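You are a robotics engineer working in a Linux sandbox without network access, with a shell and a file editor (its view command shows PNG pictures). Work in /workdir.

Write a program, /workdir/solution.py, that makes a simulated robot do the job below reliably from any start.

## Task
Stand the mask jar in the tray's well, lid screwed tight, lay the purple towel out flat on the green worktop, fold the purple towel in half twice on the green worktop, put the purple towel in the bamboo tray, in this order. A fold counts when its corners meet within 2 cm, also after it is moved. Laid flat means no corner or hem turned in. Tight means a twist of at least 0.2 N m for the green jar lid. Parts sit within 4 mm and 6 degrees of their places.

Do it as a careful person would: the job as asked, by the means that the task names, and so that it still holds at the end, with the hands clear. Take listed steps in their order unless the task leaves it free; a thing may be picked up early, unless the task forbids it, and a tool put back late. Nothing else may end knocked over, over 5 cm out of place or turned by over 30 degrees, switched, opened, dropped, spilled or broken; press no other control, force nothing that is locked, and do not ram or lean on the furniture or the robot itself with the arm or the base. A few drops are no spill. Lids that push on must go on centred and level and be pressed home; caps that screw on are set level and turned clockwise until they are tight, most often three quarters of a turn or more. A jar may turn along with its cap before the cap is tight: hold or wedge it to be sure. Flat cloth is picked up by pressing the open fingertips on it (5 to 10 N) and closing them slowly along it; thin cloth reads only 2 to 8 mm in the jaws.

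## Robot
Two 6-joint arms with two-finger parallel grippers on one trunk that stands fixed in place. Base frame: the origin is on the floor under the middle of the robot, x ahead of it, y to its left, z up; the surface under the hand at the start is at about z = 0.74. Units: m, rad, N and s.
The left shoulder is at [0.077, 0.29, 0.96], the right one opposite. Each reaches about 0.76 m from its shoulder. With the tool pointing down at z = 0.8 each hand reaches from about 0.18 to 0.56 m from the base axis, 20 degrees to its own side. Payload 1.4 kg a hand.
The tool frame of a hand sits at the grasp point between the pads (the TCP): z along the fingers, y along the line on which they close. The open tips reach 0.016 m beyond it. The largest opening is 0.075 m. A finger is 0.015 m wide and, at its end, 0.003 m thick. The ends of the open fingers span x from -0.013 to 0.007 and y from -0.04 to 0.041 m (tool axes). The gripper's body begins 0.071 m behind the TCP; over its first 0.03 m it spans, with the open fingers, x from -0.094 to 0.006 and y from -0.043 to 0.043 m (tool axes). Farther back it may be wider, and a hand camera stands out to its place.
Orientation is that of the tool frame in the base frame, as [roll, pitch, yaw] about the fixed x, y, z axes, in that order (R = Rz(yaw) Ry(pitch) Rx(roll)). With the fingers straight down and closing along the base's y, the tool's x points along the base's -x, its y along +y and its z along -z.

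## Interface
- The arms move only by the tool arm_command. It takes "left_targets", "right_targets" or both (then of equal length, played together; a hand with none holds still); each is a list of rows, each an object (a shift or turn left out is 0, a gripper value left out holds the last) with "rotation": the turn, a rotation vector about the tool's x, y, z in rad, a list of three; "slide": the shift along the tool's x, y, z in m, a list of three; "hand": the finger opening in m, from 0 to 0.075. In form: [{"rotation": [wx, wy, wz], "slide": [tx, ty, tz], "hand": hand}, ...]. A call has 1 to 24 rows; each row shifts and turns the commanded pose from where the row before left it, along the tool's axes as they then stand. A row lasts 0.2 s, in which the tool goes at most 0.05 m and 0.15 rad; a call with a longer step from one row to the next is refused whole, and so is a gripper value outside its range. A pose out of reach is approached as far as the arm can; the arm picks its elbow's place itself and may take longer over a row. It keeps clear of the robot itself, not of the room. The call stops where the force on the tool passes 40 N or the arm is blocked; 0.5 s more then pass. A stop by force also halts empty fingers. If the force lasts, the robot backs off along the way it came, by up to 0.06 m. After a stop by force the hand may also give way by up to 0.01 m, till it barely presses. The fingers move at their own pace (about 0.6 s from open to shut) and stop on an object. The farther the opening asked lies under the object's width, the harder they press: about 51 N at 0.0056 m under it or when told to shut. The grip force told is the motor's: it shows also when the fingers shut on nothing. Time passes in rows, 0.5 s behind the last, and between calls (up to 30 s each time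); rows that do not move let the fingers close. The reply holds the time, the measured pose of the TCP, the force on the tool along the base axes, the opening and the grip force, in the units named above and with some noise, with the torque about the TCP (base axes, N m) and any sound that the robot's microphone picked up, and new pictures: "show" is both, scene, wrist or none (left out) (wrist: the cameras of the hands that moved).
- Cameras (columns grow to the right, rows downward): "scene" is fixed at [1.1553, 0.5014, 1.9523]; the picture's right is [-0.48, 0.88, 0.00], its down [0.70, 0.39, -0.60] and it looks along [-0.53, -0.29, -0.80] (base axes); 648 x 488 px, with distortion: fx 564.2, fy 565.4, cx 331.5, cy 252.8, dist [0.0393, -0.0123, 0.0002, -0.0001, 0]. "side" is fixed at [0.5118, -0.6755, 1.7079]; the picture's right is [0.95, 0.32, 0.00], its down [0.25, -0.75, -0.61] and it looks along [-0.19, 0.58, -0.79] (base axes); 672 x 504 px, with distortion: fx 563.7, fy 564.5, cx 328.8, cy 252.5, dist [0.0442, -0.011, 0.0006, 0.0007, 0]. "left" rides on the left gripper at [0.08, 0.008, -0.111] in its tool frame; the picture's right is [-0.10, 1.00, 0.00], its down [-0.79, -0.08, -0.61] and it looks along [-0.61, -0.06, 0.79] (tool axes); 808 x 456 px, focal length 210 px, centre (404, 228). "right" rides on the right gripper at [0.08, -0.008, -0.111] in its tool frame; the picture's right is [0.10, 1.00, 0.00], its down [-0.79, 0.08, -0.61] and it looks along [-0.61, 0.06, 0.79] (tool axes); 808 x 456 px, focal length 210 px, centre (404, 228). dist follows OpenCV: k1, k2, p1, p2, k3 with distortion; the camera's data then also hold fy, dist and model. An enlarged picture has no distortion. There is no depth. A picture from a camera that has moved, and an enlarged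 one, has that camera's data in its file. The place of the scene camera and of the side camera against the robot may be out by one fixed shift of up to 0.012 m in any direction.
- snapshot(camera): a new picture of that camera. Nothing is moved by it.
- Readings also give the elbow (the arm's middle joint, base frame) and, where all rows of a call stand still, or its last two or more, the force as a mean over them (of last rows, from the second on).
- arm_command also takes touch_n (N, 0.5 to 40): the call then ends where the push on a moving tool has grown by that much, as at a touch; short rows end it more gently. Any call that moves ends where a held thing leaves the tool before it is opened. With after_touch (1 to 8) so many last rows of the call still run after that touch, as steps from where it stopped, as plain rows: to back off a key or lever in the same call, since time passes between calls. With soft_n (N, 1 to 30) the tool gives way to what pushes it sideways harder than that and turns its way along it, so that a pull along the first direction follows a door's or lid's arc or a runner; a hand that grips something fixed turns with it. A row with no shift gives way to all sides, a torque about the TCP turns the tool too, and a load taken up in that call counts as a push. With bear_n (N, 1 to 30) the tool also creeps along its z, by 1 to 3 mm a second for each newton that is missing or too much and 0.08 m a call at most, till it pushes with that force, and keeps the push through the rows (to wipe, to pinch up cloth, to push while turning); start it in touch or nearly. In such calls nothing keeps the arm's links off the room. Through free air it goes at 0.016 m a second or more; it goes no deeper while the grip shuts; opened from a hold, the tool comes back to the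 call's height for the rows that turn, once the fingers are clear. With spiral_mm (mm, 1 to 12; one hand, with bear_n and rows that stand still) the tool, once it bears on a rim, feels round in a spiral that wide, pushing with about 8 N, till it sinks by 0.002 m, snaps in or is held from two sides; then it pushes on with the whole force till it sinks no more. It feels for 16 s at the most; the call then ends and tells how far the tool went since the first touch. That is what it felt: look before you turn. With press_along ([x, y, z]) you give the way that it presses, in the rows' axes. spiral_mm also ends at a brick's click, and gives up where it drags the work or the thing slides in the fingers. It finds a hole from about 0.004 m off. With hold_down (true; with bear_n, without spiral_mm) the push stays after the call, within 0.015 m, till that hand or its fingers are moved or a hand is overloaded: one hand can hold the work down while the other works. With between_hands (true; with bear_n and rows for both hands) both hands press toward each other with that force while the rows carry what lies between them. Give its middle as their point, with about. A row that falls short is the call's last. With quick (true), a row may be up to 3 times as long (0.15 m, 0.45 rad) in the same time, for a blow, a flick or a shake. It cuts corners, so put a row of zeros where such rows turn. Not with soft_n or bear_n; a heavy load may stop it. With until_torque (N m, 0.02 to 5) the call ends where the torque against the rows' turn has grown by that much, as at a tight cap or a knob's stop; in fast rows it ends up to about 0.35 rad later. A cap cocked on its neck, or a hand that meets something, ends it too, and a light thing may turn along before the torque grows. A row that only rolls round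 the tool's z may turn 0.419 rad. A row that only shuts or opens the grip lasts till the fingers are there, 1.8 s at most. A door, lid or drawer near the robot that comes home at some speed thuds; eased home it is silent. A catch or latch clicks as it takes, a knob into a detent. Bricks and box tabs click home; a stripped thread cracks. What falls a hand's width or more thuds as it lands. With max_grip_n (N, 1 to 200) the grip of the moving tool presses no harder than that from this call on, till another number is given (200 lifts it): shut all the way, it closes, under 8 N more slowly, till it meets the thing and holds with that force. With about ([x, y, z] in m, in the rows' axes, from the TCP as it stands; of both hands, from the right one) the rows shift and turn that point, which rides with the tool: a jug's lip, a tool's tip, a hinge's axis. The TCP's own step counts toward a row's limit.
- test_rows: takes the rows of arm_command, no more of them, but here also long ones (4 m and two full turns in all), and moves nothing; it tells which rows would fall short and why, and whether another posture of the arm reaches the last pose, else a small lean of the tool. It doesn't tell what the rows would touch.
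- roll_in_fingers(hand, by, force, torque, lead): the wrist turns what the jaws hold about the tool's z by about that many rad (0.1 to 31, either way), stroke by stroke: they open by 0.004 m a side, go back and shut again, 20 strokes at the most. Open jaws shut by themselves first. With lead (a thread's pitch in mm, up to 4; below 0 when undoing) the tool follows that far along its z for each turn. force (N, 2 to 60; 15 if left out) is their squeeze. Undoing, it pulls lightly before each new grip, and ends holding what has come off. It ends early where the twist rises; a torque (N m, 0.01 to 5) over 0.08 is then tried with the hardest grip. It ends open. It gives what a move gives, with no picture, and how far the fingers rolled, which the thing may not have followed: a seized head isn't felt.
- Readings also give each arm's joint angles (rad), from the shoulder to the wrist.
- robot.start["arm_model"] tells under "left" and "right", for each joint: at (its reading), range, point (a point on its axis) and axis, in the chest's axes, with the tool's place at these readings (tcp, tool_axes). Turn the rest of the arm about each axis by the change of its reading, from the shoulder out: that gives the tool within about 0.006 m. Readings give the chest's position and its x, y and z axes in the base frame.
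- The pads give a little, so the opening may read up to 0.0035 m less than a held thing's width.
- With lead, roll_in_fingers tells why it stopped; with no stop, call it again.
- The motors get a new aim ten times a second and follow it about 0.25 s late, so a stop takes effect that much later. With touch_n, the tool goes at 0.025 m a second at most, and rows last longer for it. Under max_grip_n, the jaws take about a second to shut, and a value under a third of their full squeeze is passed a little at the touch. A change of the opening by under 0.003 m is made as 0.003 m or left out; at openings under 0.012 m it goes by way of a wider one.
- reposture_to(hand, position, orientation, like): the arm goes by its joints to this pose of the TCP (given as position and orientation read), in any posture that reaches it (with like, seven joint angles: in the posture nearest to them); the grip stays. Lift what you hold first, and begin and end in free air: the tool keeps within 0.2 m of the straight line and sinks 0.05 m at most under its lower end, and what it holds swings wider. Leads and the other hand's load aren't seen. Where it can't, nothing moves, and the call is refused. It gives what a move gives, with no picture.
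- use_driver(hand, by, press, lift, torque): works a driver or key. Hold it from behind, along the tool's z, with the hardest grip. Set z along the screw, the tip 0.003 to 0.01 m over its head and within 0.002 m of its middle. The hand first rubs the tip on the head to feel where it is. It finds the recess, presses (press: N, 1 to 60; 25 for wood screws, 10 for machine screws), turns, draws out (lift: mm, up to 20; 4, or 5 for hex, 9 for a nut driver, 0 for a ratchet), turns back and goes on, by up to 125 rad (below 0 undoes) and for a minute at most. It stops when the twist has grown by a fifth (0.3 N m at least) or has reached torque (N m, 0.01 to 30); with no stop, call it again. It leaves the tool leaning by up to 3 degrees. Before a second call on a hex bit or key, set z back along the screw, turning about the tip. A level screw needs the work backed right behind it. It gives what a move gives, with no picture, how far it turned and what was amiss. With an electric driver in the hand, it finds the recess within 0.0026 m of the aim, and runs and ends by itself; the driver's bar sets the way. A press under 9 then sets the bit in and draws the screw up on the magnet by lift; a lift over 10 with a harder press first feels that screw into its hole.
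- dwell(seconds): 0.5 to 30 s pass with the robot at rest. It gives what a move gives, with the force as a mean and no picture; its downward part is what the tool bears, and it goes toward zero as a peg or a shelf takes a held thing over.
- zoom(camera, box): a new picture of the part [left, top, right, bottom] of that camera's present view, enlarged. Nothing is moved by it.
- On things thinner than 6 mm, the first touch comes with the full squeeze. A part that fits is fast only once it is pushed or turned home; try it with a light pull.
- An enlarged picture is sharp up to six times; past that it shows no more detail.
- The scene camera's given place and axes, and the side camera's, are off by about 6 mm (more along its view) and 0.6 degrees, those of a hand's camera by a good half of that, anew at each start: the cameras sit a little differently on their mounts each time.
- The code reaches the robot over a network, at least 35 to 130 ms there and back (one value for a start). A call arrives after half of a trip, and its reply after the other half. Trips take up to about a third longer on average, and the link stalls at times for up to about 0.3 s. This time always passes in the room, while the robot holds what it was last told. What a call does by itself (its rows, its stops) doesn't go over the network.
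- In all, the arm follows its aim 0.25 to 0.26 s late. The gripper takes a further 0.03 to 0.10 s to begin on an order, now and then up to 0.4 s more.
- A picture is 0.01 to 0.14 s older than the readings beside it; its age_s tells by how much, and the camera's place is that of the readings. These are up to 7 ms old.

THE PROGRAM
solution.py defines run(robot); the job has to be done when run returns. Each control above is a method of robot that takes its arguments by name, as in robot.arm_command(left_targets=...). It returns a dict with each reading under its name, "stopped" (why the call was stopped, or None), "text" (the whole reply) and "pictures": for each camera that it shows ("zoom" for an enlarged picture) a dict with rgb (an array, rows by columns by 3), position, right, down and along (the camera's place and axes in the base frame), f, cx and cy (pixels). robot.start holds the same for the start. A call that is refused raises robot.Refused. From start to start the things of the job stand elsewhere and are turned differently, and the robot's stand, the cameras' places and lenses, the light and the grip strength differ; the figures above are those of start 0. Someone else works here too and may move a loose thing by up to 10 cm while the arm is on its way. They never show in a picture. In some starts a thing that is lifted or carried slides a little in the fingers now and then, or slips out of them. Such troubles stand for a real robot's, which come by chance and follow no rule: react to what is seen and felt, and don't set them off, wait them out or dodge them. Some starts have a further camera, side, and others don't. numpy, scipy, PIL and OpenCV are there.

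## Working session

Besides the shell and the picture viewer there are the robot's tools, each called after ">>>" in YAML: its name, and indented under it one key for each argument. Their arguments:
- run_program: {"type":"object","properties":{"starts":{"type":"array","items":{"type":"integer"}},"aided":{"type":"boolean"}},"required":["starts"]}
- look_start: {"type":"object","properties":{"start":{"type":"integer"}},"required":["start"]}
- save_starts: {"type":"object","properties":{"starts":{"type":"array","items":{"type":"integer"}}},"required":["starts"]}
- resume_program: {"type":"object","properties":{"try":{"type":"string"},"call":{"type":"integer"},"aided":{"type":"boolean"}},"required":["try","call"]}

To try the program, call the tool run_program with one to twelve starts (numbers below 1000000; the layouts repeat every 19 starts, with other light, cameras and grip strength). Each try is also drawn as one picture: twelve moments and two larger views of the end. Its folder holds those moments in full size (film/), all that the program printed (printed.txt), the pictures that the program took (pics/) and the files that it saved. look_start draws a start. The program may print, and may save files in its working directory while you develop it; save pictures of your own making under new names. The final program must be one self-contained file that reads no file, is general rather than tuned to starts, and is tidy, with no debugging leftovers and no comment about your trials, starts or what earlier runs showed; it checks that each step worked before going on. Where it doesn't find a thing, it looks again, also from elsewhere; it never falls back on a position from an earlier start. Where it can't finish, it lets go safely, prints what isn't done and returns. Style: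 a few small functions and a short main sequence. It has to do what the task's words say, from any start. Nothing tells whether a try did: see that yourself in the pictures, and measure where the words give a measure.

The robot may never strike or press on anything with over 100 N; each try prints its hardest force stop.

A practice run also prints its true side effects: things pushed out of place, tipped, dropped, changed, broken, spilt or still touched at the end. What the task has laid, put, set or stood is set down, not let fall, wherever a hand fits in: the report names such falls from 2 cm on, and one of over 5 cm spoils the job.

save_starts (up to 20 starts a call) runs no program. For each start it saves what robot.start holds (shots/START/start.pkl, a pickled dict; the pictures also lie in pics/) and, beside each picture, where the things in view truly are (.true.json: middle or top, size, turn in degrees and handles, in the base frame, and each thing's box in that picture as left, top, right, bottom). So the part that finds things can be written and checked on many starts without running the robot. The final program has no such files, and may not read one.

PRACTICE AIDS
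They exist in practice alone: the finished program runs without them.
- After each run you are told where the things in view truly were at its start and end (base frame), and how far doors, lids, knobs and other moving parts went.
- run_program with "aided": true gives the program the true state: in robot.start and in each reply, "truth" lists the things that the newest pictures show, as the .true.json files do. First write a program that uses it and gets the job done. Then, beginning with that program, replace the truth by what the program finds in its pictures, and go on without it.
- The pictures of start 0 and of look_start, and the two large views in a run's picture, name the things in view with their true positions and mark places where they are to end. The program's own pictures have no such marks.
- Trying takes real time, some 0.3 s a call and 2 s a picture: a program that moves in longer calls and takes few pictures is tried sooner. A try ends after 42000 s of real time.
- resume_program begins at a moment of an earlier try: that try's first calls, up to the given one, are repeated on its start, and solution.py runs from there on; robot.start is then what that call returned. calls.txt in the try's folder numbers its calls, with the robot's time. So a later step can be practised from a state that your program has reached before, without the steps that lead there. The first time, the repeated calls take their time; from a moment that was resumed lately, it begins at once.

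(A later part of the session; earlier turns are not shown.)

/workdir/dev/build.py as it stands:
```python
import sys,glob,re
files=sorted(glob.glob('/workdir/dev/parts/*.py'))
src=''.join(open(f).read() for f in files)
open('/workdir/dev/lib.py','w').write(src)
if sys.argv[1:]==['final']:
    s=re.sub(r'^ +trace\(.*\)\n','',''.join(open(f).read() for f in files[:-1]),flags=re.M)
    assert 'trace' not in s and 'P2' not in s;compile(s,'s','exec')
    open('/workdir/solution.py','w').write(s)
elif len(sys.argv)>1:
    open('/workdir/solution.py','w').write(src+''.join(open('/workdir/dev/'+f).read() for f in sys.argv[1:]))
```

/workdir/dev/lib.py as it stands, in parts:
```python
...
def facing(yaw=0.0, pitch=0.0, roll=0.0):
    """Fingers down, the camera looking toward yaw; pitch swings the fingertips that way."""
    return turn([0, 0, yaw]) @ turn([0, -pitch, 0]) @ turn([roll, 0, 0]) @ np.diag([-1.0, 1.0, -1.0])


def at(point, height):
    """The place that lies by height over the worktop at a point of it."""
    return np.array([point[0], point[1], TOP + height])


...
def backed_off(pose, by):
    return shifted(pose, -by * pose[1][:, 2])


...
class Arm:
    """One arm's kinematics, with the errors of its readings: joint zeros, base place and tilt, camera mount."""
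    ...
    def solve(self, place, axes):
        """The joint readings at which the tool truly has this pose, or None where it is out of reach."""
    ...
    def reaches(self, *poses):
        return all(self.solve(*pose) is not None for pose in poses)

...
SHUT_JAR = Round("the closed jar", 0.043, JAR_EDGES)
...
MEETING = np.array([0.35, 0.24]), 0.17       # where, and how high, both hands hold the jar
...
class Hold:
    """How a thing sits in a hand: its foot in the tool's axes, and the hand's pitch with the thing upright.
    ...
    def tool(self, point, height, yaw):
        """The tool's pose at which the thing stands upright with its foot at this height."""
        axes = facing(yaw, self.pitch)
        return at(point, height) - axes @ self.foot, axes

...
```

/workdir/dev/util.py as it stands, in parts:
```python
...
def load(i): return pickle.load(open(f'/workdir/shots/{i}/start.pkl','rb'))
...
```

```bash
cd /workdir/runs/140_start435; awk '$4!="test_rows"{n++; if(n>=84&&n<=161) printf "%d=%s:%s:%s ", n,$1,$2,substr($4,1,3)}' calls.txt; cat > /workdir/solution.py <<'E'
import cv2
def run(robot):
    r = robot.snapshot(camera="scene")
    for t in r["truth"]:
        if t["name"] in ("mask jar", "green jar lid"): print(t); box = t["box"]
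    print(robot.start["stopped"], robot.start["left_wrist_torque"], robot.start["right_wrist_torque"])
    x, y = (box[0] + box[2]) // 2, (box[1] + box[3]) // 2
    cv2.imwrite("s.png", robot.zoom(camera="scene", box=[x-54,y-40,x+54,y+41])["pictures"]["zoom"]["rgb"][..., ::-1])
E
```

```text
84=86:149.7:sna 85=87:149.8:zoo 86=88:149.9:sna 87=89:149.9:zoo 88=90:158.3:arm 89=91:158.4:sna 90=92:158.5:zoo 91=93:159.7:arm 92=94:160.9:arm 93=95:162.1:arm 94=96:163.6:arm 95=97:164.8:arm 96=98:168.8:arm 97=99:168.9:sna 98=100:168.9:zoo 99=101:172.0:arm 100=102:175.4:arm 101=103:176.8:arm 102=104:176.8:sna 103=105:176.9:zoo 104=106:178.3:arm 105=107:179.5:arm 106=108:180.7:arm 107=109:182.3:arm 108=110:183.5:arm 109=129:185.8:arm 110=130:186.8:arm 111=131:187.7:arm 112=132:188.7:arm 113=133:193.5:arm 114=134:193.6:sna 115=135:193.6:zoo 116=136:194.7:arm 117=137:195.5:rep 118=138:200.9:arm 119=139:202.8:arm 120=140:202.9:sna 121=141:203.0:zoo 122=142:204.4:arm 123=143:205.6:arm 124=144:206.5:arm 125=145:207.5:arm 126=146:208.7:arm 127=147:209.4:arm 128=148:210.2:rep 129=149:213.2:arm 130=150:215.5:arm 131=151:217.9:arm 132=152:222.3:arm 133=153:222.4:sna 134=154:222.5:zoo 135=155:223.9:arm 136=156:225.1:arm 137=157:226.3:arm 138=158:227.8:arm 139=159:228.9:arm 140=160:233.8:arm 141=161:233.9:sna 142=162:233.9:zoo 143=163:235.6:arm 144=164:236.8:arm 145=165:237.9:arm 146=166:239.1:arm 147=167:240.5:arm 148=168:241.5:arm 149=169:242.4:arm 150=170:243.6:arm 151=171:246.6:arm 152=172:248.9:arm 153=173:251.3:arm 154=174:252.6:arm 155=175:253.4:arm 156=176:256.0:arm 157=177:258.2:arm 158=178:260.7:arm 159=179:266.0:arm 160=180:267.7:arm 161=181:270.8:arm 
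```

>>> resume_program:
  try: "140_start435"
  call: 151
  aided: true

```text
start 435: the program crashed; ended at 218 s after 1 calls; force stops 0; side effects: none; picture: runs/141_start435/film.png
truly, at the start (base frame, m): mask jar middle [0.545, 0.267, 0.764], turned -86.0 degrees; green jar lid middle [0.253, 0.324, 0.747], turned 68.0 degrees; purple towel middle [0.439, 0.132, 0.765], its own corners [[0.364, 0.059, 0.743], [0.528, 0.044, 0.743], [0.533, 0.218, 0.766], [0.354, 0.078, 0.773]], 26% lying open; green worktop top [0.435, 0.038, 0.74], turned -90.0 degrees; tray top [0.301, -0.298, 0.745], turned -90.0 degrees; compact lid middle [0.305, 0.62, 0.814], turned to -0.0 degrees (shut 0.0, open 115.0); blush compact middle [0.305, 0.62, 0.805], turned -90.0 degrees; tester wipe middle [0.404, 0.567, 0.804], its own corners [[0.373, 0.6, 0.803], [0.375, 0.54, 0.803], [0.435, 0.534, 0.803], [0.433, 0.594, 0.803]], 100% lying open; stray mascara middle [0.395, 0.68, 0.86], turned 0.0 degrees; tester brush middle [0.338, 0.737, 0.808], turned 86.0 degrees; bamboo tray middle [0.337, -0.298, 0.753], turned -90.0 degrees; tester brush middle [0.338, 0.777, 0.808], turned 86.0 degrees; glass cloth middle [0.538, 0.638, 0.803], its own corners [[0.459, 0.71, 0.804], [0.467, 0.562, 0.803], [0.614, 0.567, 0.803], [0.606, 0.715, 0.803]], 100% lying open
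truly, at the end (base frame, m): mask jar middle [0.283, 0.002, 0.764], turned 26.0 degrees; green jar lid middle [0.283, 0.002, 0.787], turned 126.0 degrees; purple towel middle [0.439, 0.132, 0.765], its own corners [[0.364, 0.059, 0.743], [0.528, 0.044, 0.743], [0.533, 0.218, 0.766], [0.354, 0.078, 0.773]], 26% lying open; green worktop top [0.435, 0.038, 0.74], turned -90.0 degrees; tray top [0.301, -0.298, 0.745], turned -90.0 degrees; tester wipe middle [0.404, 0.567, 0.804], its own corners [[0.373, 0.6, 0.803], [0.375, 0.54, 0.803], [0.435, 0.534, 0.803], [0.433, 0.594, 0.803]], 100% lying open; compact lid middle [0.305, 0.62, 0.814], turned to -0.0 degrees (shut 0.0, open 115.0); bamboo tray middle [0.337, -0.298, 0.753], turned -90.0 degrees; pink scent flask middle [0.275, -0.583, 0.774], turned -85.0 degrees; blush compact middle [0.305, 0.62, 0.805], turned -90.0 degrees; atomiser pump middle [0.425, -0.603, 0.782], turned -90.0 degrees; stray mascara middle [0.395, 0.68, 0.86], turned 0.0 degrees; purple scent flask middle [0.291, -0.653, 0.774], turned -87.0 degrees; atomiser pump middle [0.425, -0.653, 0.782], turned -90.0 degrees; pump holder middle [0.425, -0.653, 0.769], turned -90.0 degrees; atomiser pump middle [0.425, -0.703, 0.782], turned -90.0 degrees
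truly, parts that move: compact lid turns from 0 (shut) to 115 (open) degrees: -0 at the start, -0 to -0 on the way, -0 at the end
{'name': 'mask jar', 'centre': [0.283, 0.002, 0.764], 'size': [0.054, 0.054, 0.048], 'yaw': 26.0, 'tilt': 0, 'foot_top_z': [0.74, 0.788]}
Traceback (most recent call last):
  File "solution.py", line 5, in run
    if t["name"] in ("mask jar", "green jar lid"): print(t); box = t["box"]
                                                                   ~^^^^^^^
KeyError: 'box'
```

```bash
cat > /workdir/solution.py <<'E'
import cv2, numpy as np
def run(robot):
    r = robot.snapshot(camera="scene")
    for t in r["truth"]:
        if t["name"] in ("mask jar", "green jar lid"): print(t); c = t["centre"]
    p = r["pictures"]["scene"]; d = np.array(c) - p["position"]
    x, y = (int(p[k] + p["f"] * (d @ p[a]) / (d @ p["along"])) for k, a in (("cx", "right"), ("cy", "down")))
    cv2.imwrite("s.png", robot.zoom(camera="scene", box=[x-32,y-20,x+32,y+28])["pictures"]["zoom"]["rgb"][..., ::-1])
E
```

```text
(no output)
```

>>> resume_program:
  try: "140_start435"
  call: 151
  aided: true

```text
start 435: the program ran to its end; ended at 218 s after 2 calls; force stops 0; side effects: none; picture: runs/142_start435/film.png
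truly, at the start (base frame, m): mask jar middle [0.545, 0.267, 0.764], turned -86.0 degrees; green jar lid middle [0.253, 0.324, 0.747], turned 68.0 degrees; purple towel middle [0.439, 0.132, 0.765], its own corners [[0.364, 0.059, 0.743], [0.528, 0.044, 0.743], [0.533, 0.218, 0.766], [0.354, 0.078, 0.773]], 26% lying open; green worktop top [0.435, 0.038, 0.74], turned -90.0 degrees; tray top [0.301, -0.298, 0.745], turned -90.0 degrees; compact lid middle [0.305, 0.62, 0.814], turned to -0.0 degrees (shut 0.0, open 115.0); blush compact middle [0.305, 0.62, 0.805], turned -90.0 degrees; tester wipe middle [0.404, 0.567, 0.804], its own corners [[0.373, 0.6, 0.803], [0.375, 0.54, 0.803], [0.435, 0.534, 0.803], [0.433, 0.594, 0.803]], 100% lying open; stray mascara middle [0.395, 0.68, 0.86], turned 0.0 degrees; tester brush middle [0.338, 0.737, 0.808], turned 86.0 degrees; bamboo tray middle [0.337, -0.298, 0.753], turned -90.0 degrees; tester brush middle [0.338, 0.777, 0.808], turned 86.0 degrees; glass cloth middle [0.538, 0.638, 0.803], its own corners [[0.459, 0.71, 0.804], [0.467, 0.562, 0.803], [0.614, 0.567, 0.803], [0.606, 0.715, 0.803]], 100% lying open
truly, at the end (base frame, m): mask jar middle [0.283, 0.002, 0.764], turned 26.0 degrees; green jar lid middle [0.283, 0.002, 0.787], turned 126.0 degrees; purple towel middle [0.439, 0.132, 0.765], its own corners [[0.364, 0.059, 0.743], [0.528, 0.044, 0.743], [0.533, 0.218, 0.766], [0.354, 0.078, 0.773]], 26% lying open; green worktop top [0.435, 0.038, 0.74], turned -90.0 degrees; tray top [0.301, -0.298, 0.745], turned -90.0 degrees; tester wipe middle [0.404, 0.567, 0.804], its own corners [[0.373, 0.6, 0.803], [0.375, 0.54, 0.803], [0.435, 0.534, 0.803], [0.433, 0.594, 0.803]], 100% lying open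; compact lid middle [0.305, 0.62, 0.814], turned to -0.0 degrees (shut 0.0, open 115.0); bamboo tray middle [0.337, -0.298, 0.753], turned -90.0 degrees; pink scent flask middle [0.275, -0.583, 0.774], turned -85.0 degrees; blush compact middle [0.305, 0.62, 0.805], turned -90.0 degrees; atomiser pump middle [0.425, -0.603, 0.782], turned -90.0 degrees; stray mascara middle [0.395, 0.68, 0.86], turned 0.0 degrees; purple scent flask middle [0.291, -0.653, 0.774], turned -87.0 degrees; atomiser pump middle [0.425, -0.653, 0.782], turned -90.0 degrees; pump holder middle [0.425, -0.653, 0.769], turned -90.0 degrees; atomiser pump middle [0.425, -0.703, 0.782], turned -90.0 degrees
truly, parts that move: compact lid turns from 0 (shut) to 115 (open) degrees: -0 at the start, -0 to -0 on the way, -0 at the end
{'name': 'mask jar', 'centre': [0.283, 0.002, 0.764], 'size': [0.054, 0.054, 0.048], 'yaw': 26.0, 'tilt': 0, 'foot_top_z': [0.74, 0.788]}
{'name': 'green jar lid', 'centre': [0.283, 0.002, 0.787], 'size': [0.056, 0.056, 0.014], 'yaw': 126.0, 'tilt': 0, 'foot_top_z': [0.78, 0.794]}
```

```bash
cat > /workdir/solution.py <<'E'
def run(robot):
    r = robot.start
    for i in range(8):
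        T = {t["name"]: t for t in robot.snapshot(camera="right")["truth"]}
        j, l = T["mask jar"], T["green jar lid"]
        print(r["left_wrist_torque"][2], r["right_wrist_torque"][2], r["left_orientation"][2], r["right_finger_gap"], j["yaw"], l["yaw"], l["yaw"] - j["yaw"], round(l["centre"][2] - j["centre"][2], 3))
        r = robot.arm_command(left_targets=[{"rotation": [0, 0, 0.06]}, {}])
E
```

```text
(no output)
```

>>> resume_program:
  try: "140_start435"
  call: 131
  aided: true

```text
start 435: the program ran to its end; ended at 196 s after 16 calls; force stops 0; side effects: fa jar is still touched; fa lid is still touched; picture: runs/143_start435/film.png
truly, at the start (base frame, m): mask jar middle [0.545, 0.267, 0.764], turned -86.0 degrees; green jar lid middle [0.253, 0.324, 0.747], turned 68.0 degrees; purple towel middle [0.439, 0.132, 0.765], its own corners [[0.364, 0.059, 0.743], [0.528, 0.044, 0.743], [0.533, 0.218, 0.766], [0.354, 0.078, 0.773]], 26% lying open; green worktop top [0.435, 0.038, 0.74], turned -90.0 degrees; tray top [0.301, -0.298, 0.745], turned -90.0 degrees; compact lid middle [0.305, 0.62, 0.814], turned to -0.0 degrees (shut 0.0, open 115.0); blush compact middle [0.305, 0.62, 0.805], turned -90.0 degrees; tester wipe middle [0.404, 0.567, 0.804], its own corners [[0.373, 0.6, 0.803], [0.375, 0.54, 0.803], [0.435, 0.534, 0.803], [0.433, 0.594, 0.803]], 100% lying open; stray mascara middle [0.395, 0.68, 0.86], turned 0.0 degrees; tester brush middle [0.338, 0.737, 0.808], turned 86.0 degrees; bamboo tray middle [0.337, -0.298, 0.753], turned -90.0 degrees; tester brush middle [0.338, 0.777, 0.808], turned 86.0 degrees; glass cloth middle [0.538, 0.638, 0.803], its own corners [[0.459, 0.71, 0.804],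 [0.467, 0.562, 0.803], [0.614, 0.567, 0.803], [0.606, 0.715, 0.803]], 100% lying open
truly, at the end (base frame, m): mask jar middle [0.365, 0.24, 0.934], turned 152.0 degrees; green jar lid middle [0.366, 0.241, 0.957], turned -134.0 degrees; purple towel middle [0.439, 0.132, 0.765], its own corners [[0.364, 0.059, 0.743], [0.528, 0.044, 0.743], [0.533, 0.218, 0.766], [0.354, 0.078, 0.773]], 26% lying open; green worktop top [0.435, 0.038, 0.74], turned -90.0 degrees; tray top [0.301, -0.298, 0.745], turned -90.0 degrees; tester wipe middle [0.404, 0.567, 0.804], its own corners [[0.373, 0.6, 0.803], [0.375, 0.54, 0.803], [0.435, 0.534, 0.803], [0.433, 0.594, 0.803]], 100% lying open; compact lid middle [0.305, 0.62, 0.814], turned to -0.0 degrees (shut 0.0, open 115.0); blush compact middle [0.305, 0.62, 0.805], turned -90.0 degrees
truly, parts that move: compact lid turns from 0 (shut) to 115 (open) degrees: -0 at the start, -0 to -0 on the way, -0 at the end
0.53 -0.49 -1.866 0.0532 154.0 -106.0 -260.0 0.022
0.06 -0.11 -1.974 0.0532 155.0 -113.0 -268.0 0.022
0.04 -0.09 -2.049 0.0532 155.0 -117.0 -272.0 0.022
0.12 -0.05 -2.11 0.0532 155.0 -120.0 -275.0 0.022
0.18 -0.14 -2.148 0.0532 155.0 -123.0 -278.0 0.022
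0.49 -0.42 -2.178 0.053 154.0 -124.0 -278.0 0.022
0.63 -0.48 -2.229 0.053 153.0 -127.0 -280.0 0.022
0.44 -0.44 -2.293 0.053 153.0 -131.0 -284.0 0.022
```

```bash
cat > /workdir/dev/probe1.py <<'E'
def run(robot):
    r = robot.start; last = None; total = 0
    for stroke in range(4):
        out = []
        for i in range(14):
            r = robot.arm_command(left_targets=[{"rotation": [0, 0, 0.06]}] * 2 + [{}], right_targets=[{}] * 3, show="wrist")
            T = {t["name"]: t for t in r["truth"]}
            j, l = T["mask jar"], T["green jar lid"]
            rel = j["yaw"] - l["yaw"]
            total += 0 if last is None else (rel - last + 180) % 360 - 180
            last = rel
            out.append("%d:%.2f" % (total, (r["left_wrist_torque"][2] - r["right_wrist_torque"][2]) / 2) + ("!" + r["text"][-80:] if "crack" in r["text"] else ""))
        print(*out, "| dz", round(l["centre"][2] - j["centre"][2], 3), j["tilt"], l["tilt"], j["yaw"], r["left_wrist_force"])
        robot.arm_command(left_targets=[{"hand": 0.075}] + [{"rotation": [0, 0, -0.28]}] * 6 + [{}, {"hand": 0}])
E
cp /workdir/dev/probe1.py /workdir/solution.py; cd /workdir/runs/140_start425; sed -n 60,135p calls.txt | grep -v test_rows | awk '{printf "%s:%s:%s ", $1,$2,substr($4,1,3)}'
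```

```text
60:101.7:zoo 61:102.9:arm 62:104.1:arm 63:105.3:arm 64:106.8:arm 65:107.9:arm 66:112.4:arm 67:112.5:sna 68:112.5:zoo 69:115.6:arm 70:119.0:arm 71:120.3:arm 72:120.4:sna 73:120.7:zoo 74:122.2:arm 75:123.3:arm 76:124.6:arm 77:130.1:arm 78:131.3:arm 97:133.6:arm 98:134.6:arm 99:135.6:arm 100:136.6:arm 101:141.4:arm 102:141.4:sna 103:141.5:zoo 104:142.6:arm 105:143.4:rep 106:148.8:arm 107:149.8:arm 108:149.9:sna 109:149.9:zoo 110:151.4:arm 111:152.5:arm 112:153.5:arm 113:154.5:arm 114:155.6:arm 115:156.4:arm 116:157.2:rep 117:160.2:arm 118:162.5:arm 119:164.9:arm 121:169.9:arm 122:170.0:sna 123:170.0:zoo 124:171.3:arm 125:172.5:arm 126:173.7:arm 127:175.1:arm 128:176.3:arm 129:181.8:arm 130:181.9:sna 131:181.9:zoo 132:183.2:arm 133:184.4:arm 134:185.6:arm 135:186.8:arm 
```

>>> resume_program:
  try: "140_start435"
  call: 131
  aided: true

```text
start 435: the program ran to its end; ended at 274 s after 60 calls; force stops 0; side effects: fa jar is still touched; picture: runs/144_start435/film.png
truly, at the start (base frame, m): mask jar middle [0.545, 0.267, 0.764], turned -86.0 degrees; green jar lid middle [0.253, 0.324, 0.747], turned 68.0 degrees; purple towel middle [0.439, 0.132, 0.765], its own corners [[0.364, 0.059, 0.743], [0.528, 0.044, 0.743], [0.533, 0.218, 0.766], [0.354, 0.078, 0.773]], 26% lying open; green worktop top [0.435, 0.038, 0.74], turned -90.0 degrees; tray top [0.301, -0.298, 0.745], turned -90.0 degrees; compact lid middle [0.305, 0.62, 0.814], turned to -0.0 degrees (shut 0.0, open 115.0); blush compact middle [0.305, 0.62, 0.805], turned -90.0 degrees; tester wipe middle [0.404, 0.567, 0.804], its own corners [[0.373, 0.6, 0.803], [0.375, 0.54, 0.803], [0.435, 0.534, 0.803], [0.433, 0.594, 0.803]], 100% lying open; stray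 mascara middle [0.395, 0.68, 0.86], turned 0.0 degrees; tester brush middle [0.338, 0.737, 0.808], turned 86.0 degrees; bamboo tray middle [0.337, -0.298, 0.753], turned -90.0 degrees; tester brush middle [0.338, 0.777, 0.808], turned 86.0 degrees; glass cloth middle [0.538, 0.638, 0.803], its own corners [[0.459, 0.71, 0.804], [0.467, 0.562, 0.803], [0.614, 0.567, 0.803], [0.606, 0.715, 0.803]], 100% lying open
truly, at the end (base frame, m): mask jar middle [0.365, 0.246, 0.909], turned 158.0 degrees; green jar lid middle [0.373, 0.263, 0.919], turned 142.0 degrees; purple towel middle [0.439, 0.132, 0.765], its own corners [[0.364, 0.059, 0.743], [0.528, 0.044, 0.743], [0.533, 0.218, 0.766], [0.354, 0.078, 0.773]], 26% lying open; green worktop top [0.435, 0.038, 0.74], turned -90.0 degrees; tray top [0.301, -0.298, 0.745], turned -90.0 degrees; tester wipe middle [0.404, 0.567, 0.804], its own corners [[0.373, 0.6, 0.803], [0.375, 0.54, 0.803], [0.435, 0.534, 0.803], [0.433, 0.594, 0.803]], 100% lying open; compact lid middle [0.305, 0.62, 0.814], turned to -0.0 degrees (shut 0.0, open 115.0); blush compact middle [0.305, 0.62, 0.805], turned -90.0 degrees
truly, parts that move: compact lid turns from 0 (shut) to 115 (open) degrees: -0 at the start, -0 to -0 on the way, -0 at the end
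0:0.08 5:0.21 8:0.48 14:0.56 25:0.12 32:0.11 39:0.06 46:0.07 53:0.07 60:0.06 67:0.12 74:0.10 81:0.06 88:0.10 | dz 0.021 2 2 154.0 [1.5, 1.0, 0.0]
122:-0.89 119:-0.03 118:0.01 118:0.01 118:-0.01 118:0.03 118:0.01 118:-0.01 118:0.02 118:-0.03 118:0.04 118:0.01 118:-0.04 118:0.02 | dz 0.02 22 22 158.0 [-0.5, -3.5, 2.2]
106:0.05 106:0.04 106:0.02 106:0.04 106:0.07 106:0.04 106:0.07 106:0.02 106:0.03 106:0.02 106:0.04 106:0.04 106:0.03 106:0.04 | dz 0.011 58 58 159.0 [-2.9, 1.1, -0.8]
104:0.07 104:0.04 104:0.02 104:0.06 104:0.05 104:0.04 104:0.05 104:0.04 104:0.04 104:0.03 104:0.01 104:0.04 104:0.06 104:0.04 | dz 0.01 61 61 158.0 [-2.6, 0.5, -0.4]
```

```bash
cat > /workdir/dev/probe2.py <<'E'
import cv2, numpy as np
def shot(robot, name):
    r = robot.snapshot(camera="scene"); ims = []
    for cam in ("scene", "side"):
        try: p = robot.snapshot(camera=cam)["pictures"][cam]
        except Exception: continue
        d = np.array([0.362, 0.24, 0.95]) - p["position"]
        x, y = (int(p[k] + p["f"] * (d @ p[a]) / (d @ p["along"])) for k, a in (("cx", "right"), ("cy", "down")))
        ims.append(robot.zoom(camera=cam, box=[x-48,y-36,x+48,y+36])["pictures"]["zoom"]["rgb"])
    for cam in ("left", "right"): ims.append(robot.zoom(camera=cam, box=[284,150,524,330])["pictures"]["zoom"]["rgb"][::-1, ::-1])
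    cv2.imwrite(name, np.hstack([cv2.resize(i, (480, 360)) for i in ims])[..., ::-1])
def run(robot):
    shot(robot, "s.png")
    last = None; total = 0
    for back in 0.65, -1.2, -1.2:
        robot.arm_command(left_targets=[{"hand": 0.075}])
        robot.arm_command(left_targets=[{"rotation": [0, 0, back / 6]}] * 6 + [{}])
        robot.arm_command(left_targets=[{"hand": 0}])
        out = []
        for i in range(10):
            r = robot.arm_command(left_targets=[{"rotation": [0, 0, 0.06]}] * 2 + [{}], right_targets=[{}] * 3, show="wrist")
            T = {t["name"]: t for t in r["truth"]}
            j, l = T["mask jar"], T["green jar lid"]
            rel = j["yaw"] - l["yaw"]
            total += (rel - (260 if last is None else last) + 180) % 360 - 180
            last = rel
            out.append("%d:%.2f" % (total, (r["left_wrist_torque"][2] - r["right_wrist_torque"][2]) / 2) + ("!" + r["text"][-80:] if "crack" in r["text"] else ""))
        print(*out, "| dz", round(l["centre"][2] - j["centre"][2], 3), j["tilt"], l["tilt"], j["yaw"], r["left_wrist_force"], j["centre"], r["left_position"], r["right_position"])
E
cp /workdir/dev/probe2.py /workdir/solution.py; grep -n "^LID\|^SHUT_JAR\|^RAISED_JAR\|^OPEN_JAR\|^JAR_EDGES" /workdir/dev/parts/c_things.py
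```

```text
51:JAR_EDGES = [(0.0271, 0.052, is_lid), (0.0275, 0.039, is_lid_side), (0.0265, 0.001, is_jar)]
52:LID = Round("the lid", 0.009, [(0.0271, 0.0128, is_lid), (0.0275, 0.0, is_lid_side)])
53:SHUT_JAR = Round("the closed jar", 0.043, JAR_EDGES)
54:RAISED_JAR = Round("the jar", 0.01, JAR_EDGES[:2] + [(0.0265, 0.001, lambda view: view.clear)])
55:OPEN_JAR = Round("the jar", 0.022, [(0.0238, 0.048, is_jar), (0.0205, 0.048, lambda view: is_jar(view) | is_cream(view)),
```

>>> resume_program:
  try: "140_start435"
  call: 131
  aided: true

```text
start 435: the program ran to its end; ended at 237 s after 46 calls; force stops 0; side effects: fa jar is still touched; picture: runs/145_start435/film.png
truly, at the start (base frame, m): mask jar middle [0.545, 0.267, 0.764], turned -86.0 degrees; green jar lid middle [0.253, 0.324, 0.747], turned 68.0 degrees; purple towel middle [0.439, 0.132, 0.765], its own corners [[0.364, 0.059, 0.743], [0.528, 0.044, 0.743], [0.533, 0.218, 0.766], [0.354, 0.078, 0.773]], 26% lying open; green worktop top [0.435, 0.038, 0.74], turned -90.0 degrees; tray top [0.301, -0.298, 0.745], turned -90.0 degrees; compact lid middle [0.305, 0.62, 0.814], turned to -0.0 degrees (shut 0.0, open 115.0); blush compact middle [0.305, 0.62, 0.805], turned -90.0 degrees; tester wipe middle [0.404, 0.567, 0.804], its own corners [[0.373, 0.6, 0.803], [0.375, 0.54, 0.803], [0.435, 0.534, 0.803], [0.433, 0.594, 0.803]], 100% lying open; stray mascara middle [0.395, 0.68, 0.86], turned 0.0 degrees; tester brush middle [0.338, 0.737, 0.808], turned 86.0 degrees; bamboo tray middle [0.337, -0.298, 0.753], turned -90.0 degrees; tester brush middle [0.338, 0.777, 0.808], turned 86.0 degrees; glass cloth middle [0.538, 0.638, 0.803], its own corners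 [[0.459, 0.71, 0.804], [0.467, 0.562, 0.803], [0.614, 0.567, 0.803], [0.606, 0.715, 0.803]], 100% lying open
truly, at the end (base frame, m): mask jar middle [0.35, 0.243, 0.915], turned 156.0 degrees; green jar lid middle [0.352, 0.246, 0.937], turned -161.0 degrees; purple towel middle [0.439, 0.132, 0.765], its own corners [[0.364, 0.059, 0.743], [0.528, 0.044, 0.743], [0.533, 0.218, 0.766], [0.354, 0.078, 0.773]], 26% lying open; green worktop top [0.435, 0.038, 0.74], turned -90.0 degrees; tray top [0.301, -0.298, 0.745], turned -90.0 degrees; tester wipe middle [0.404, 0.567, 0.804], its own corners [[0.373, 0.6, 0.803], [0.375, 0.54, 0.803], [0.435, 0.534, 0.803], [0.433, 0.594, 0.803]], 100% lying open; compact lid middle [0.305, 0.62, 0.814], turned to -0.0 degrees (shut 0.0, open 115.0); blush compact middle [0.305, 0.62, 0.805], turned -90.0 degrees; stray mascara middle [0.395, 0.68, 0.86], turned 0.0 degrees
truly, parts that move: compact lid turns from 0 (shut) to 115 (open) degrees: -0 at the start, -0 to -0 on the way, -0 at the end
17:0.07 24:0.07 27:0.16 32:0.29 36:0.34 40:0.49 41:0.26 45:0.64 38:0.06 38:0.00 | dz 0.022 8 8 157.0 [0.1, 0.2, -0.7] [0.344, 0.249, 0.924] [0.3761, 0.2338, 0.9624] [0.3445, 0.2443, 0.9162]
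40:0.06 40:0.04 40:0.01 40:0.01 40:0.03 40:0.01 40:0.04 40:0.04 40:0.00 40:0.01 | dz 0.022 10 10 156.0 [1.9, -0.4, 0.4] [0.349, 0.244, 0.917] [0.3745, 0.2332, 0.9619] [0.3474, 0.2403, 0.9089]
57:0.04 57:0.07 57:0.03 57:0.02 57:0.04 57:0.06 57:0.04 57:0.04 57:0.03 57:0.04 | dz 0.022 10 10 156.0 [0.1, 0.5, -0.4] [0.35, 0.243, 0.915] [0.3745, 0.2334, 0.9609] [0.3482, 0.2392, 0.9074]
```

View /workdir/runs/145_start435/s.png

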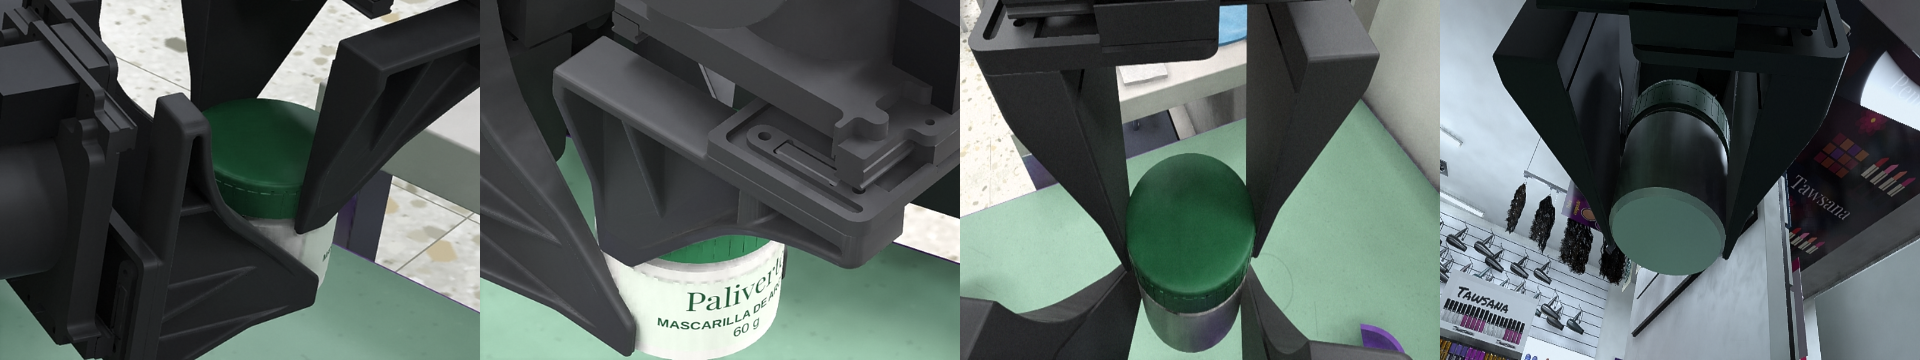

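```bash
cd /workdir/dev; python3 build.py final; python3 - <<'E'
import glob,re
for d in sorted(glob.glob('/workdir/runs/1[23]*_start*/dev.txt'))[-46:]:
    o=[]
    for l in open(d):
        m=re.search(r' tight (\S+) l \[.*?\] \[\S+ \S+ (\S+)\]',l)
        if m: o.append('%s:%.2f'%(m[2],float(m[1])))
        if ' stroke' in l: o.append('|')
    if o: print(d.split('/')[3][9:],*o[1:2],*o[2:][-5:],end=' ;; ')
E
```

```text
217 1.36:0.07 1.35:0.35 1.34:0.58 ;; 218 0.96:0.01 0.94:0.16 0.92:0.43 ;; 219 1.31:0.04 1.31:0.40 1.29:0.66 ;; 220 1.34:0.06 1.32:0.23 1.29:0.32 1.26:0.52 ;; 221 1.35:0.07 1.35:0.34 1.33:0.65 ;; 222 0.67:-0.17 0.63:0.29 0.57:0.29 0.53:0.29 0.48:0.34 0.46:0.56 ;; 223 1.34:0.07 1.33:0.27 1.31:0.49 ;; 301 1.31:0.07 1.31:0.40 1.29:0.54 ;; 305 1.32:0.02 1.31:0.29 1.29:0.40 1.26:0.56 ;; 307 1.34:0.02 1.34:0.33 1.31:0.56 ;; 308 1.32:-0.04 1.32:0.36 1.3:0.53 ;; 311 1.32:0.17 1.31:0.45 ;; 312 0.99:-0.04 0.98:0.31 0.96:0.52 ;; 313 0.99:0.04 0.97:0.19 0.94:0.40 0.91:0.58 ;; 314 1.31:0.07 1.31:0.38 1.29:0.56 ;; 315 1.36:0.04 1.35:0.29 1.34:0.58 ;; 316 0.95:-0.10 0.94:0.25 0.9:0.28 0.88:0.45 ;; 314 1.35:0.35 1.34:0.66 ;; 317 0.87:-0.04 0.58:0.29 0.53:0.32 0.49:0.34 0.43:0.39 0.42:0.64 ;; 318 1.3:0.06 1.3:0.28 1.28:0.51 ;; 319 1.35:0.07 1.35:0.41 ;; 320 0.91:-0.07 0.86:0.30 0.82:0.32 0.77:0.34 0.72:0.38 0.69:0.51 ;; 321 1.01:-0.11 0.97:0.29 0.92:0.39 0.87:0.38 0.83:0.33 0.79:0.60 ;; 322 0.92:-0.04 0.91:0.26 0.89:0.46 ;; 323 1.0:-0.05 0.99:0.27 0.96:0.45 ;; 324 1.34:0.08 1.33:0.34 1.3:0.61 ;; 325 0.64:-0.11 0.58:0.32 0.55:0.32 0.5:0.35 0.44:0.34 0.42:0.59 ;; 326 1.29:0.06 1.29:0.30 1.27:0.52 ;; 327 1.32:0.01 1.32:0.35 1.3:0.54 ;; 328 0.87:-0.04 0.83:0.36 0.77:0.32 0.73:0.34 0.68:0.34 0.66:0.71 ;; 329 1.02:-0.04 1.01:0.29 0.98:0.46 ;; 330 1.33:0.04 1.32:0.33 1.31:0.55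 ;; 331 1.36:0.06 1.35:0.31 1.33:0.62 ;; 332 0.72:-0.09 0.67:0.28 0.62:0.33 0.57:0.33 0.52:0.34 0.5:0.58 ;; 333 1.33:-0.04 1.32:0.31 1.3:0.48 ;; 334 1.36:-0.02 1.35:0.35 1.33:0.48 ;; 335 1.33:0.06 1.32:0.36 1.31:0.55 ;; 
```

```bash
cd /workdir/dev; grep -n "^def begin" -A12 harness.py | cut -c1-170; grep -n "^def fresh\|^def true_of\|^def zshot\|^def say" -A3 harness.py | cut -c1-200; python3 - <<'E'
from util import *
from lib import *
s=load(1);a=Arm('right',s)
for h in .17,.2,.23:
  print(h,[(round(p,2),a.reaches(*(backed_off((at(MEETING[0],h+.01),facing(1.15,p)),by) for by in (0,.08)))) for p in np.arange(1.57,2.3,.1)])
print(a.solve(at(MEETING[0],.18),facing(1.15,1.57)),a.limits.T)
l=Arm('left',s)
for h in .17,.2,.23: print(h,[round(y,1) for y in np.arange(-2.5,2.6,.1) if l.reaches(Hold(SHUT_JAR,0.).tool(MEETING[0],h,y))][::39])
E
```

```text
27:def begin(robot, state=None):
28-    r = Counting(robot)
29-    if state is None:
30-        b = Body(r); b.start0 = {k: v for k, v in robot.start.items() if k != 'pictures'}; b.views = survey(b)
31-        keep_all('views',b.views)
32-        T = r.truth; c = T.get('green worktop', {}).get('top'); w = b.worktop
33-        b.extra = {}
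34-        if c:
35-            mid = np.array([w.far - .305 - .003, (w.left + w.right) / 2 + .001]); b.extra['gauge'] = (np.array(c[:2]), mid, w.numbers[0])
36-        save_state(b); return b
37-    st = pickle.load(open(state, 'rb')); b = Body.__new__(Body); b.robot = r; r.n = st['n']; r.truth = {**st['truth'], **r.truth}
38-    b.left, b.right = b.arms = Arm.__new__(Arm), Arm.__new__(Arm)
39-    for a, d in zip(b.arms, st['arms']): a.__dict__.update(d)
--
229:def begin(*a):
230-    if len(a)==1: a=(a[0],find_state(a[0]))
231-    b=_begin(*a);TR['b']=b
232-    for arm in b.arms: arm.__dict__.setdefault('lost',False);arm.__dict__.setdefault('load',None);arm.__dict__.setdefault('misses',0)
233-    return b
234-
235-def tr(b,tag):
236-    b.robot.snapshot(camera='left');T=b.robot.truth
237-    l,j=np.array(T['green jar lid']['centre']),np.array(T['mask jar']['centre'])
238-    say('   TRUE',tag,'lid-jar',(l-j)*1e3,'jar',j*1e3,'tilt',T['green jar lid']['tilt'],T['mask jar']['tilt'])
239-
240-def zshot(b,name,lo=(.15,-.25,0),hi=(.6,.3,.4),cam='scene'):
241-    p=b.start0.get('cams',{}).get(cam) if 0 else None
6:def say(*a):
7-    print(*a, file=OUT, flush=True)
8-class Counting:
9-    def __init__(s, r): s.watch = 0; s.r = r; s.n = 0; s.truth = {}; s.note(r.start)
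--
49:def true_of(b, name, key='centre'): return mine(b, b.robot.truth[name][key])
50-def keep(name, v):
51-    d = dict(rgb=v.rgb, focal=v.focal, centre=v.centre, place=v.place, axes=v.axes, colour=v.arm.colour, arm=v.arm.side if v.arm else None)
52-    pickle.dump(d, open(name + '.view', 'wb'))
--
240:def zshot(b,name,lo=(.15,-.25,0),hi=(.6,.3,.4),cam='scene'):
241-    p=b.start0.get('cams',{}).get(cam) if 0 else None
242-    if 'cam' not in TR: TR['cam']=b.robot.snapshot(camera=cam)['pictures'][cam]
243-    p=TR['cam'];X=np.array([[x,y,TOP+z] for x in(lo[0],hi[0]) for y in(lo[1],hi[1]) for z in(lo[2],hi[2])])-p['position']
--
251:def fresh(b):
252-    b.robot.snapshot(camera='scene');return mine(b,b.robot.truth['purple towel']['own_corners'])
253-def pairs(b,tag):
254-    c=fresh(b);o=np.argsort(c[:,1]);I=lambda a:np.round(a*1e3).astype(int).tolist();out=[]
0.17 [(np.float64(1.57), True), (np.float64(1.67), True), (np.float64(1.77), False), (np.float64(1.87), False), (np.float64(1.97), False), (np.float64(2.07), False), (np.float64(2.17), False), (np.float64(2.27), False)]
0.2 [(np.float64(1.57), True), (np.float64(1.67), True), (np.float64(1.77), False), (np.float64(1.87), False), (np.float64(1.97), False), (np.float64(2.07), False), (np.float64(2.17), False), (np.float64(2.27), False)]
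0.23 [(np.float64(1.57), True), (np.float64(1.67), True), (np.float64(1.77), False), (np.float64(1.87), False), (np.float64(1.97), False), (np.float64(2.07), False), (np.float64(2.17), False), (np.float64(2.27), False)]
[ 1.05131673e+00  7.64480723e-01  1.87638750e+00 -1.06935234e+00
  1.47206225e+00 -1.46891920e-04] [[-2.58309 -1.53589  0.03491 -1.53589  0.03491 -2.05949]
 [ 3.01942  2.05949  3.05433  1.53589  3.10669  2.05949]]
0.17 [np.float64(-2.3), np.float64(1.6)]
0.2 [np.float64(-2.3), np.float64(1.6)]
0.23 [np.float64(-2.3)]
```

```bash
cd /workdir/dev; ls; wc -l parts/*; cat build.py
```

```text
L.sh
ac.py
ac2.py
ac3.py
ac4.pkl
ac4.py
ba.py
bench.py
build.py
cal1.py
cal2.py
cal3.py
ck.py
ck2.py
ck3.py
ck4.py
ck5.py
ck6.py
ck7.py
col.py
ds.pkl
ds.py
ds2.py
e2.py
e_.py
ed.py
exp1.py
exp10.py
exp11.py
exp12.py
exp13.py
exp14.py
exp15.py
exp16.py
exp17.py
exp18.py
exp19.py
exp2.py
exp20.py
exp21.py
exp22.py
exp23.py
exp24.py
exp25.py
exp26.py
exp27.py
exp28.py
exp3.py
exp30.py
exp31.py
exp32.py
exp33.py
exp34.py
exp35.py
exp36.py
exp37.py
exp38.py
exp39.py
exp4.py
exp40.py
exp41.py
exp42.py
exp43.py
exp44.py
exp45.py
exp46.py
exp47.py
exp48.py
exp49.py
exp5.py
exp50.py
exp51.py
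exp52.py
exp53.py
exp54.py
exp55.py
exp56.py
exp57.py
exp58.py
exp59.py
exp6.py
exp60.py
exp61.py
exp62.py
exp63.py
exp64.py
exp65.py
exp66.py
exp67.py
exp68.py
exp69.py
exp7.py
exp70.py
exp71.py
exp72.py
exp73.py
exp74.py
exp75.py
exp76.py
exp77.py
exp78.py
exp79.py
exp8.py
exp80.py
exp81.py
exp82.py
exp83.py
exp84.py
exp9.py
f1.py
fit1.py
fit2.py
fit3.py
free_ba.py
fs.sh
ft.py
ft1.py
ft2.py
ft3.py
ft4.py
harness.py
hs.py
js.sh
kin.py
lay.py
lay2.py
lay3.py
lay4.py
lib.py
lint.py
mc.py
mm.py
mo.py
mp.py
mr.py
mv.py
mz.py
ov.py
pairs.pkl
parts
parts_090
parts_093
parts_097
parts_102
parts_114
parts_119
parts_121
parts_130
parts_131
parts_132
parts_133
parts_136
parts_140
pf.py
probe1.py
probe2.py
q.py
queue.txt
r2.py
r3.py
r4.py
reach.py
sd.sh
sh.py
sq.py
t_.py
tcal.py
tik.py
tips.pkl
tips.py
ts.sh
tv.py
util.py
v1.py
v10.py
v11.py
v12.py
v13.py
v14.py
v15.py
v16.py
v17.py
v18.py
v19.py
v2.py
v20.py
v21.py
v22.py
v23.py
v24.py
v25.py
v26.py
v27.py
v28.py
v3.py
v30.py
v31.py
v32.py
v33.py
v34.py
v35.py
v36.py
v37.py
v38.py
v39.py
v4.py
v40.py
v41.py
v42.py
v43.py
v5.py
v6.py
v7.py
v8.py
v9.py
  324 parts/a_motion.py
  355 parts/b_vision.py
  151 parts/c_things.py
  431 parts/d_jar.py
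  331 parts/e_towel.py
  361 parts/f_fold.py
    5 parts/z_trace.py
 1958 total
import sys,glob,re
files=sorted(glob.glob('/workdir/dev/parts/*.py'))
src=''.join(open(f).read() for f in files)
open('/workdir/dev/lib.py','w').write(src)
if sys.argv[1:]==['final']:
    s=re.sub(r'^ +trace\(.*\)\n','',''.join(open(f).read() for f in files[:-1]),flags=re.M)
    assert 'trace' not in s and 'P2' not in s;compile(s,'s','exec')
    open('/workdir/solution.py','w').write(s)
elif len(sys.argv)>1:
    open('/workdir/solution.py','w').write(src+''.join(open('/workdir/dev/'+f).read() for f in sys.argv[1:]))
```

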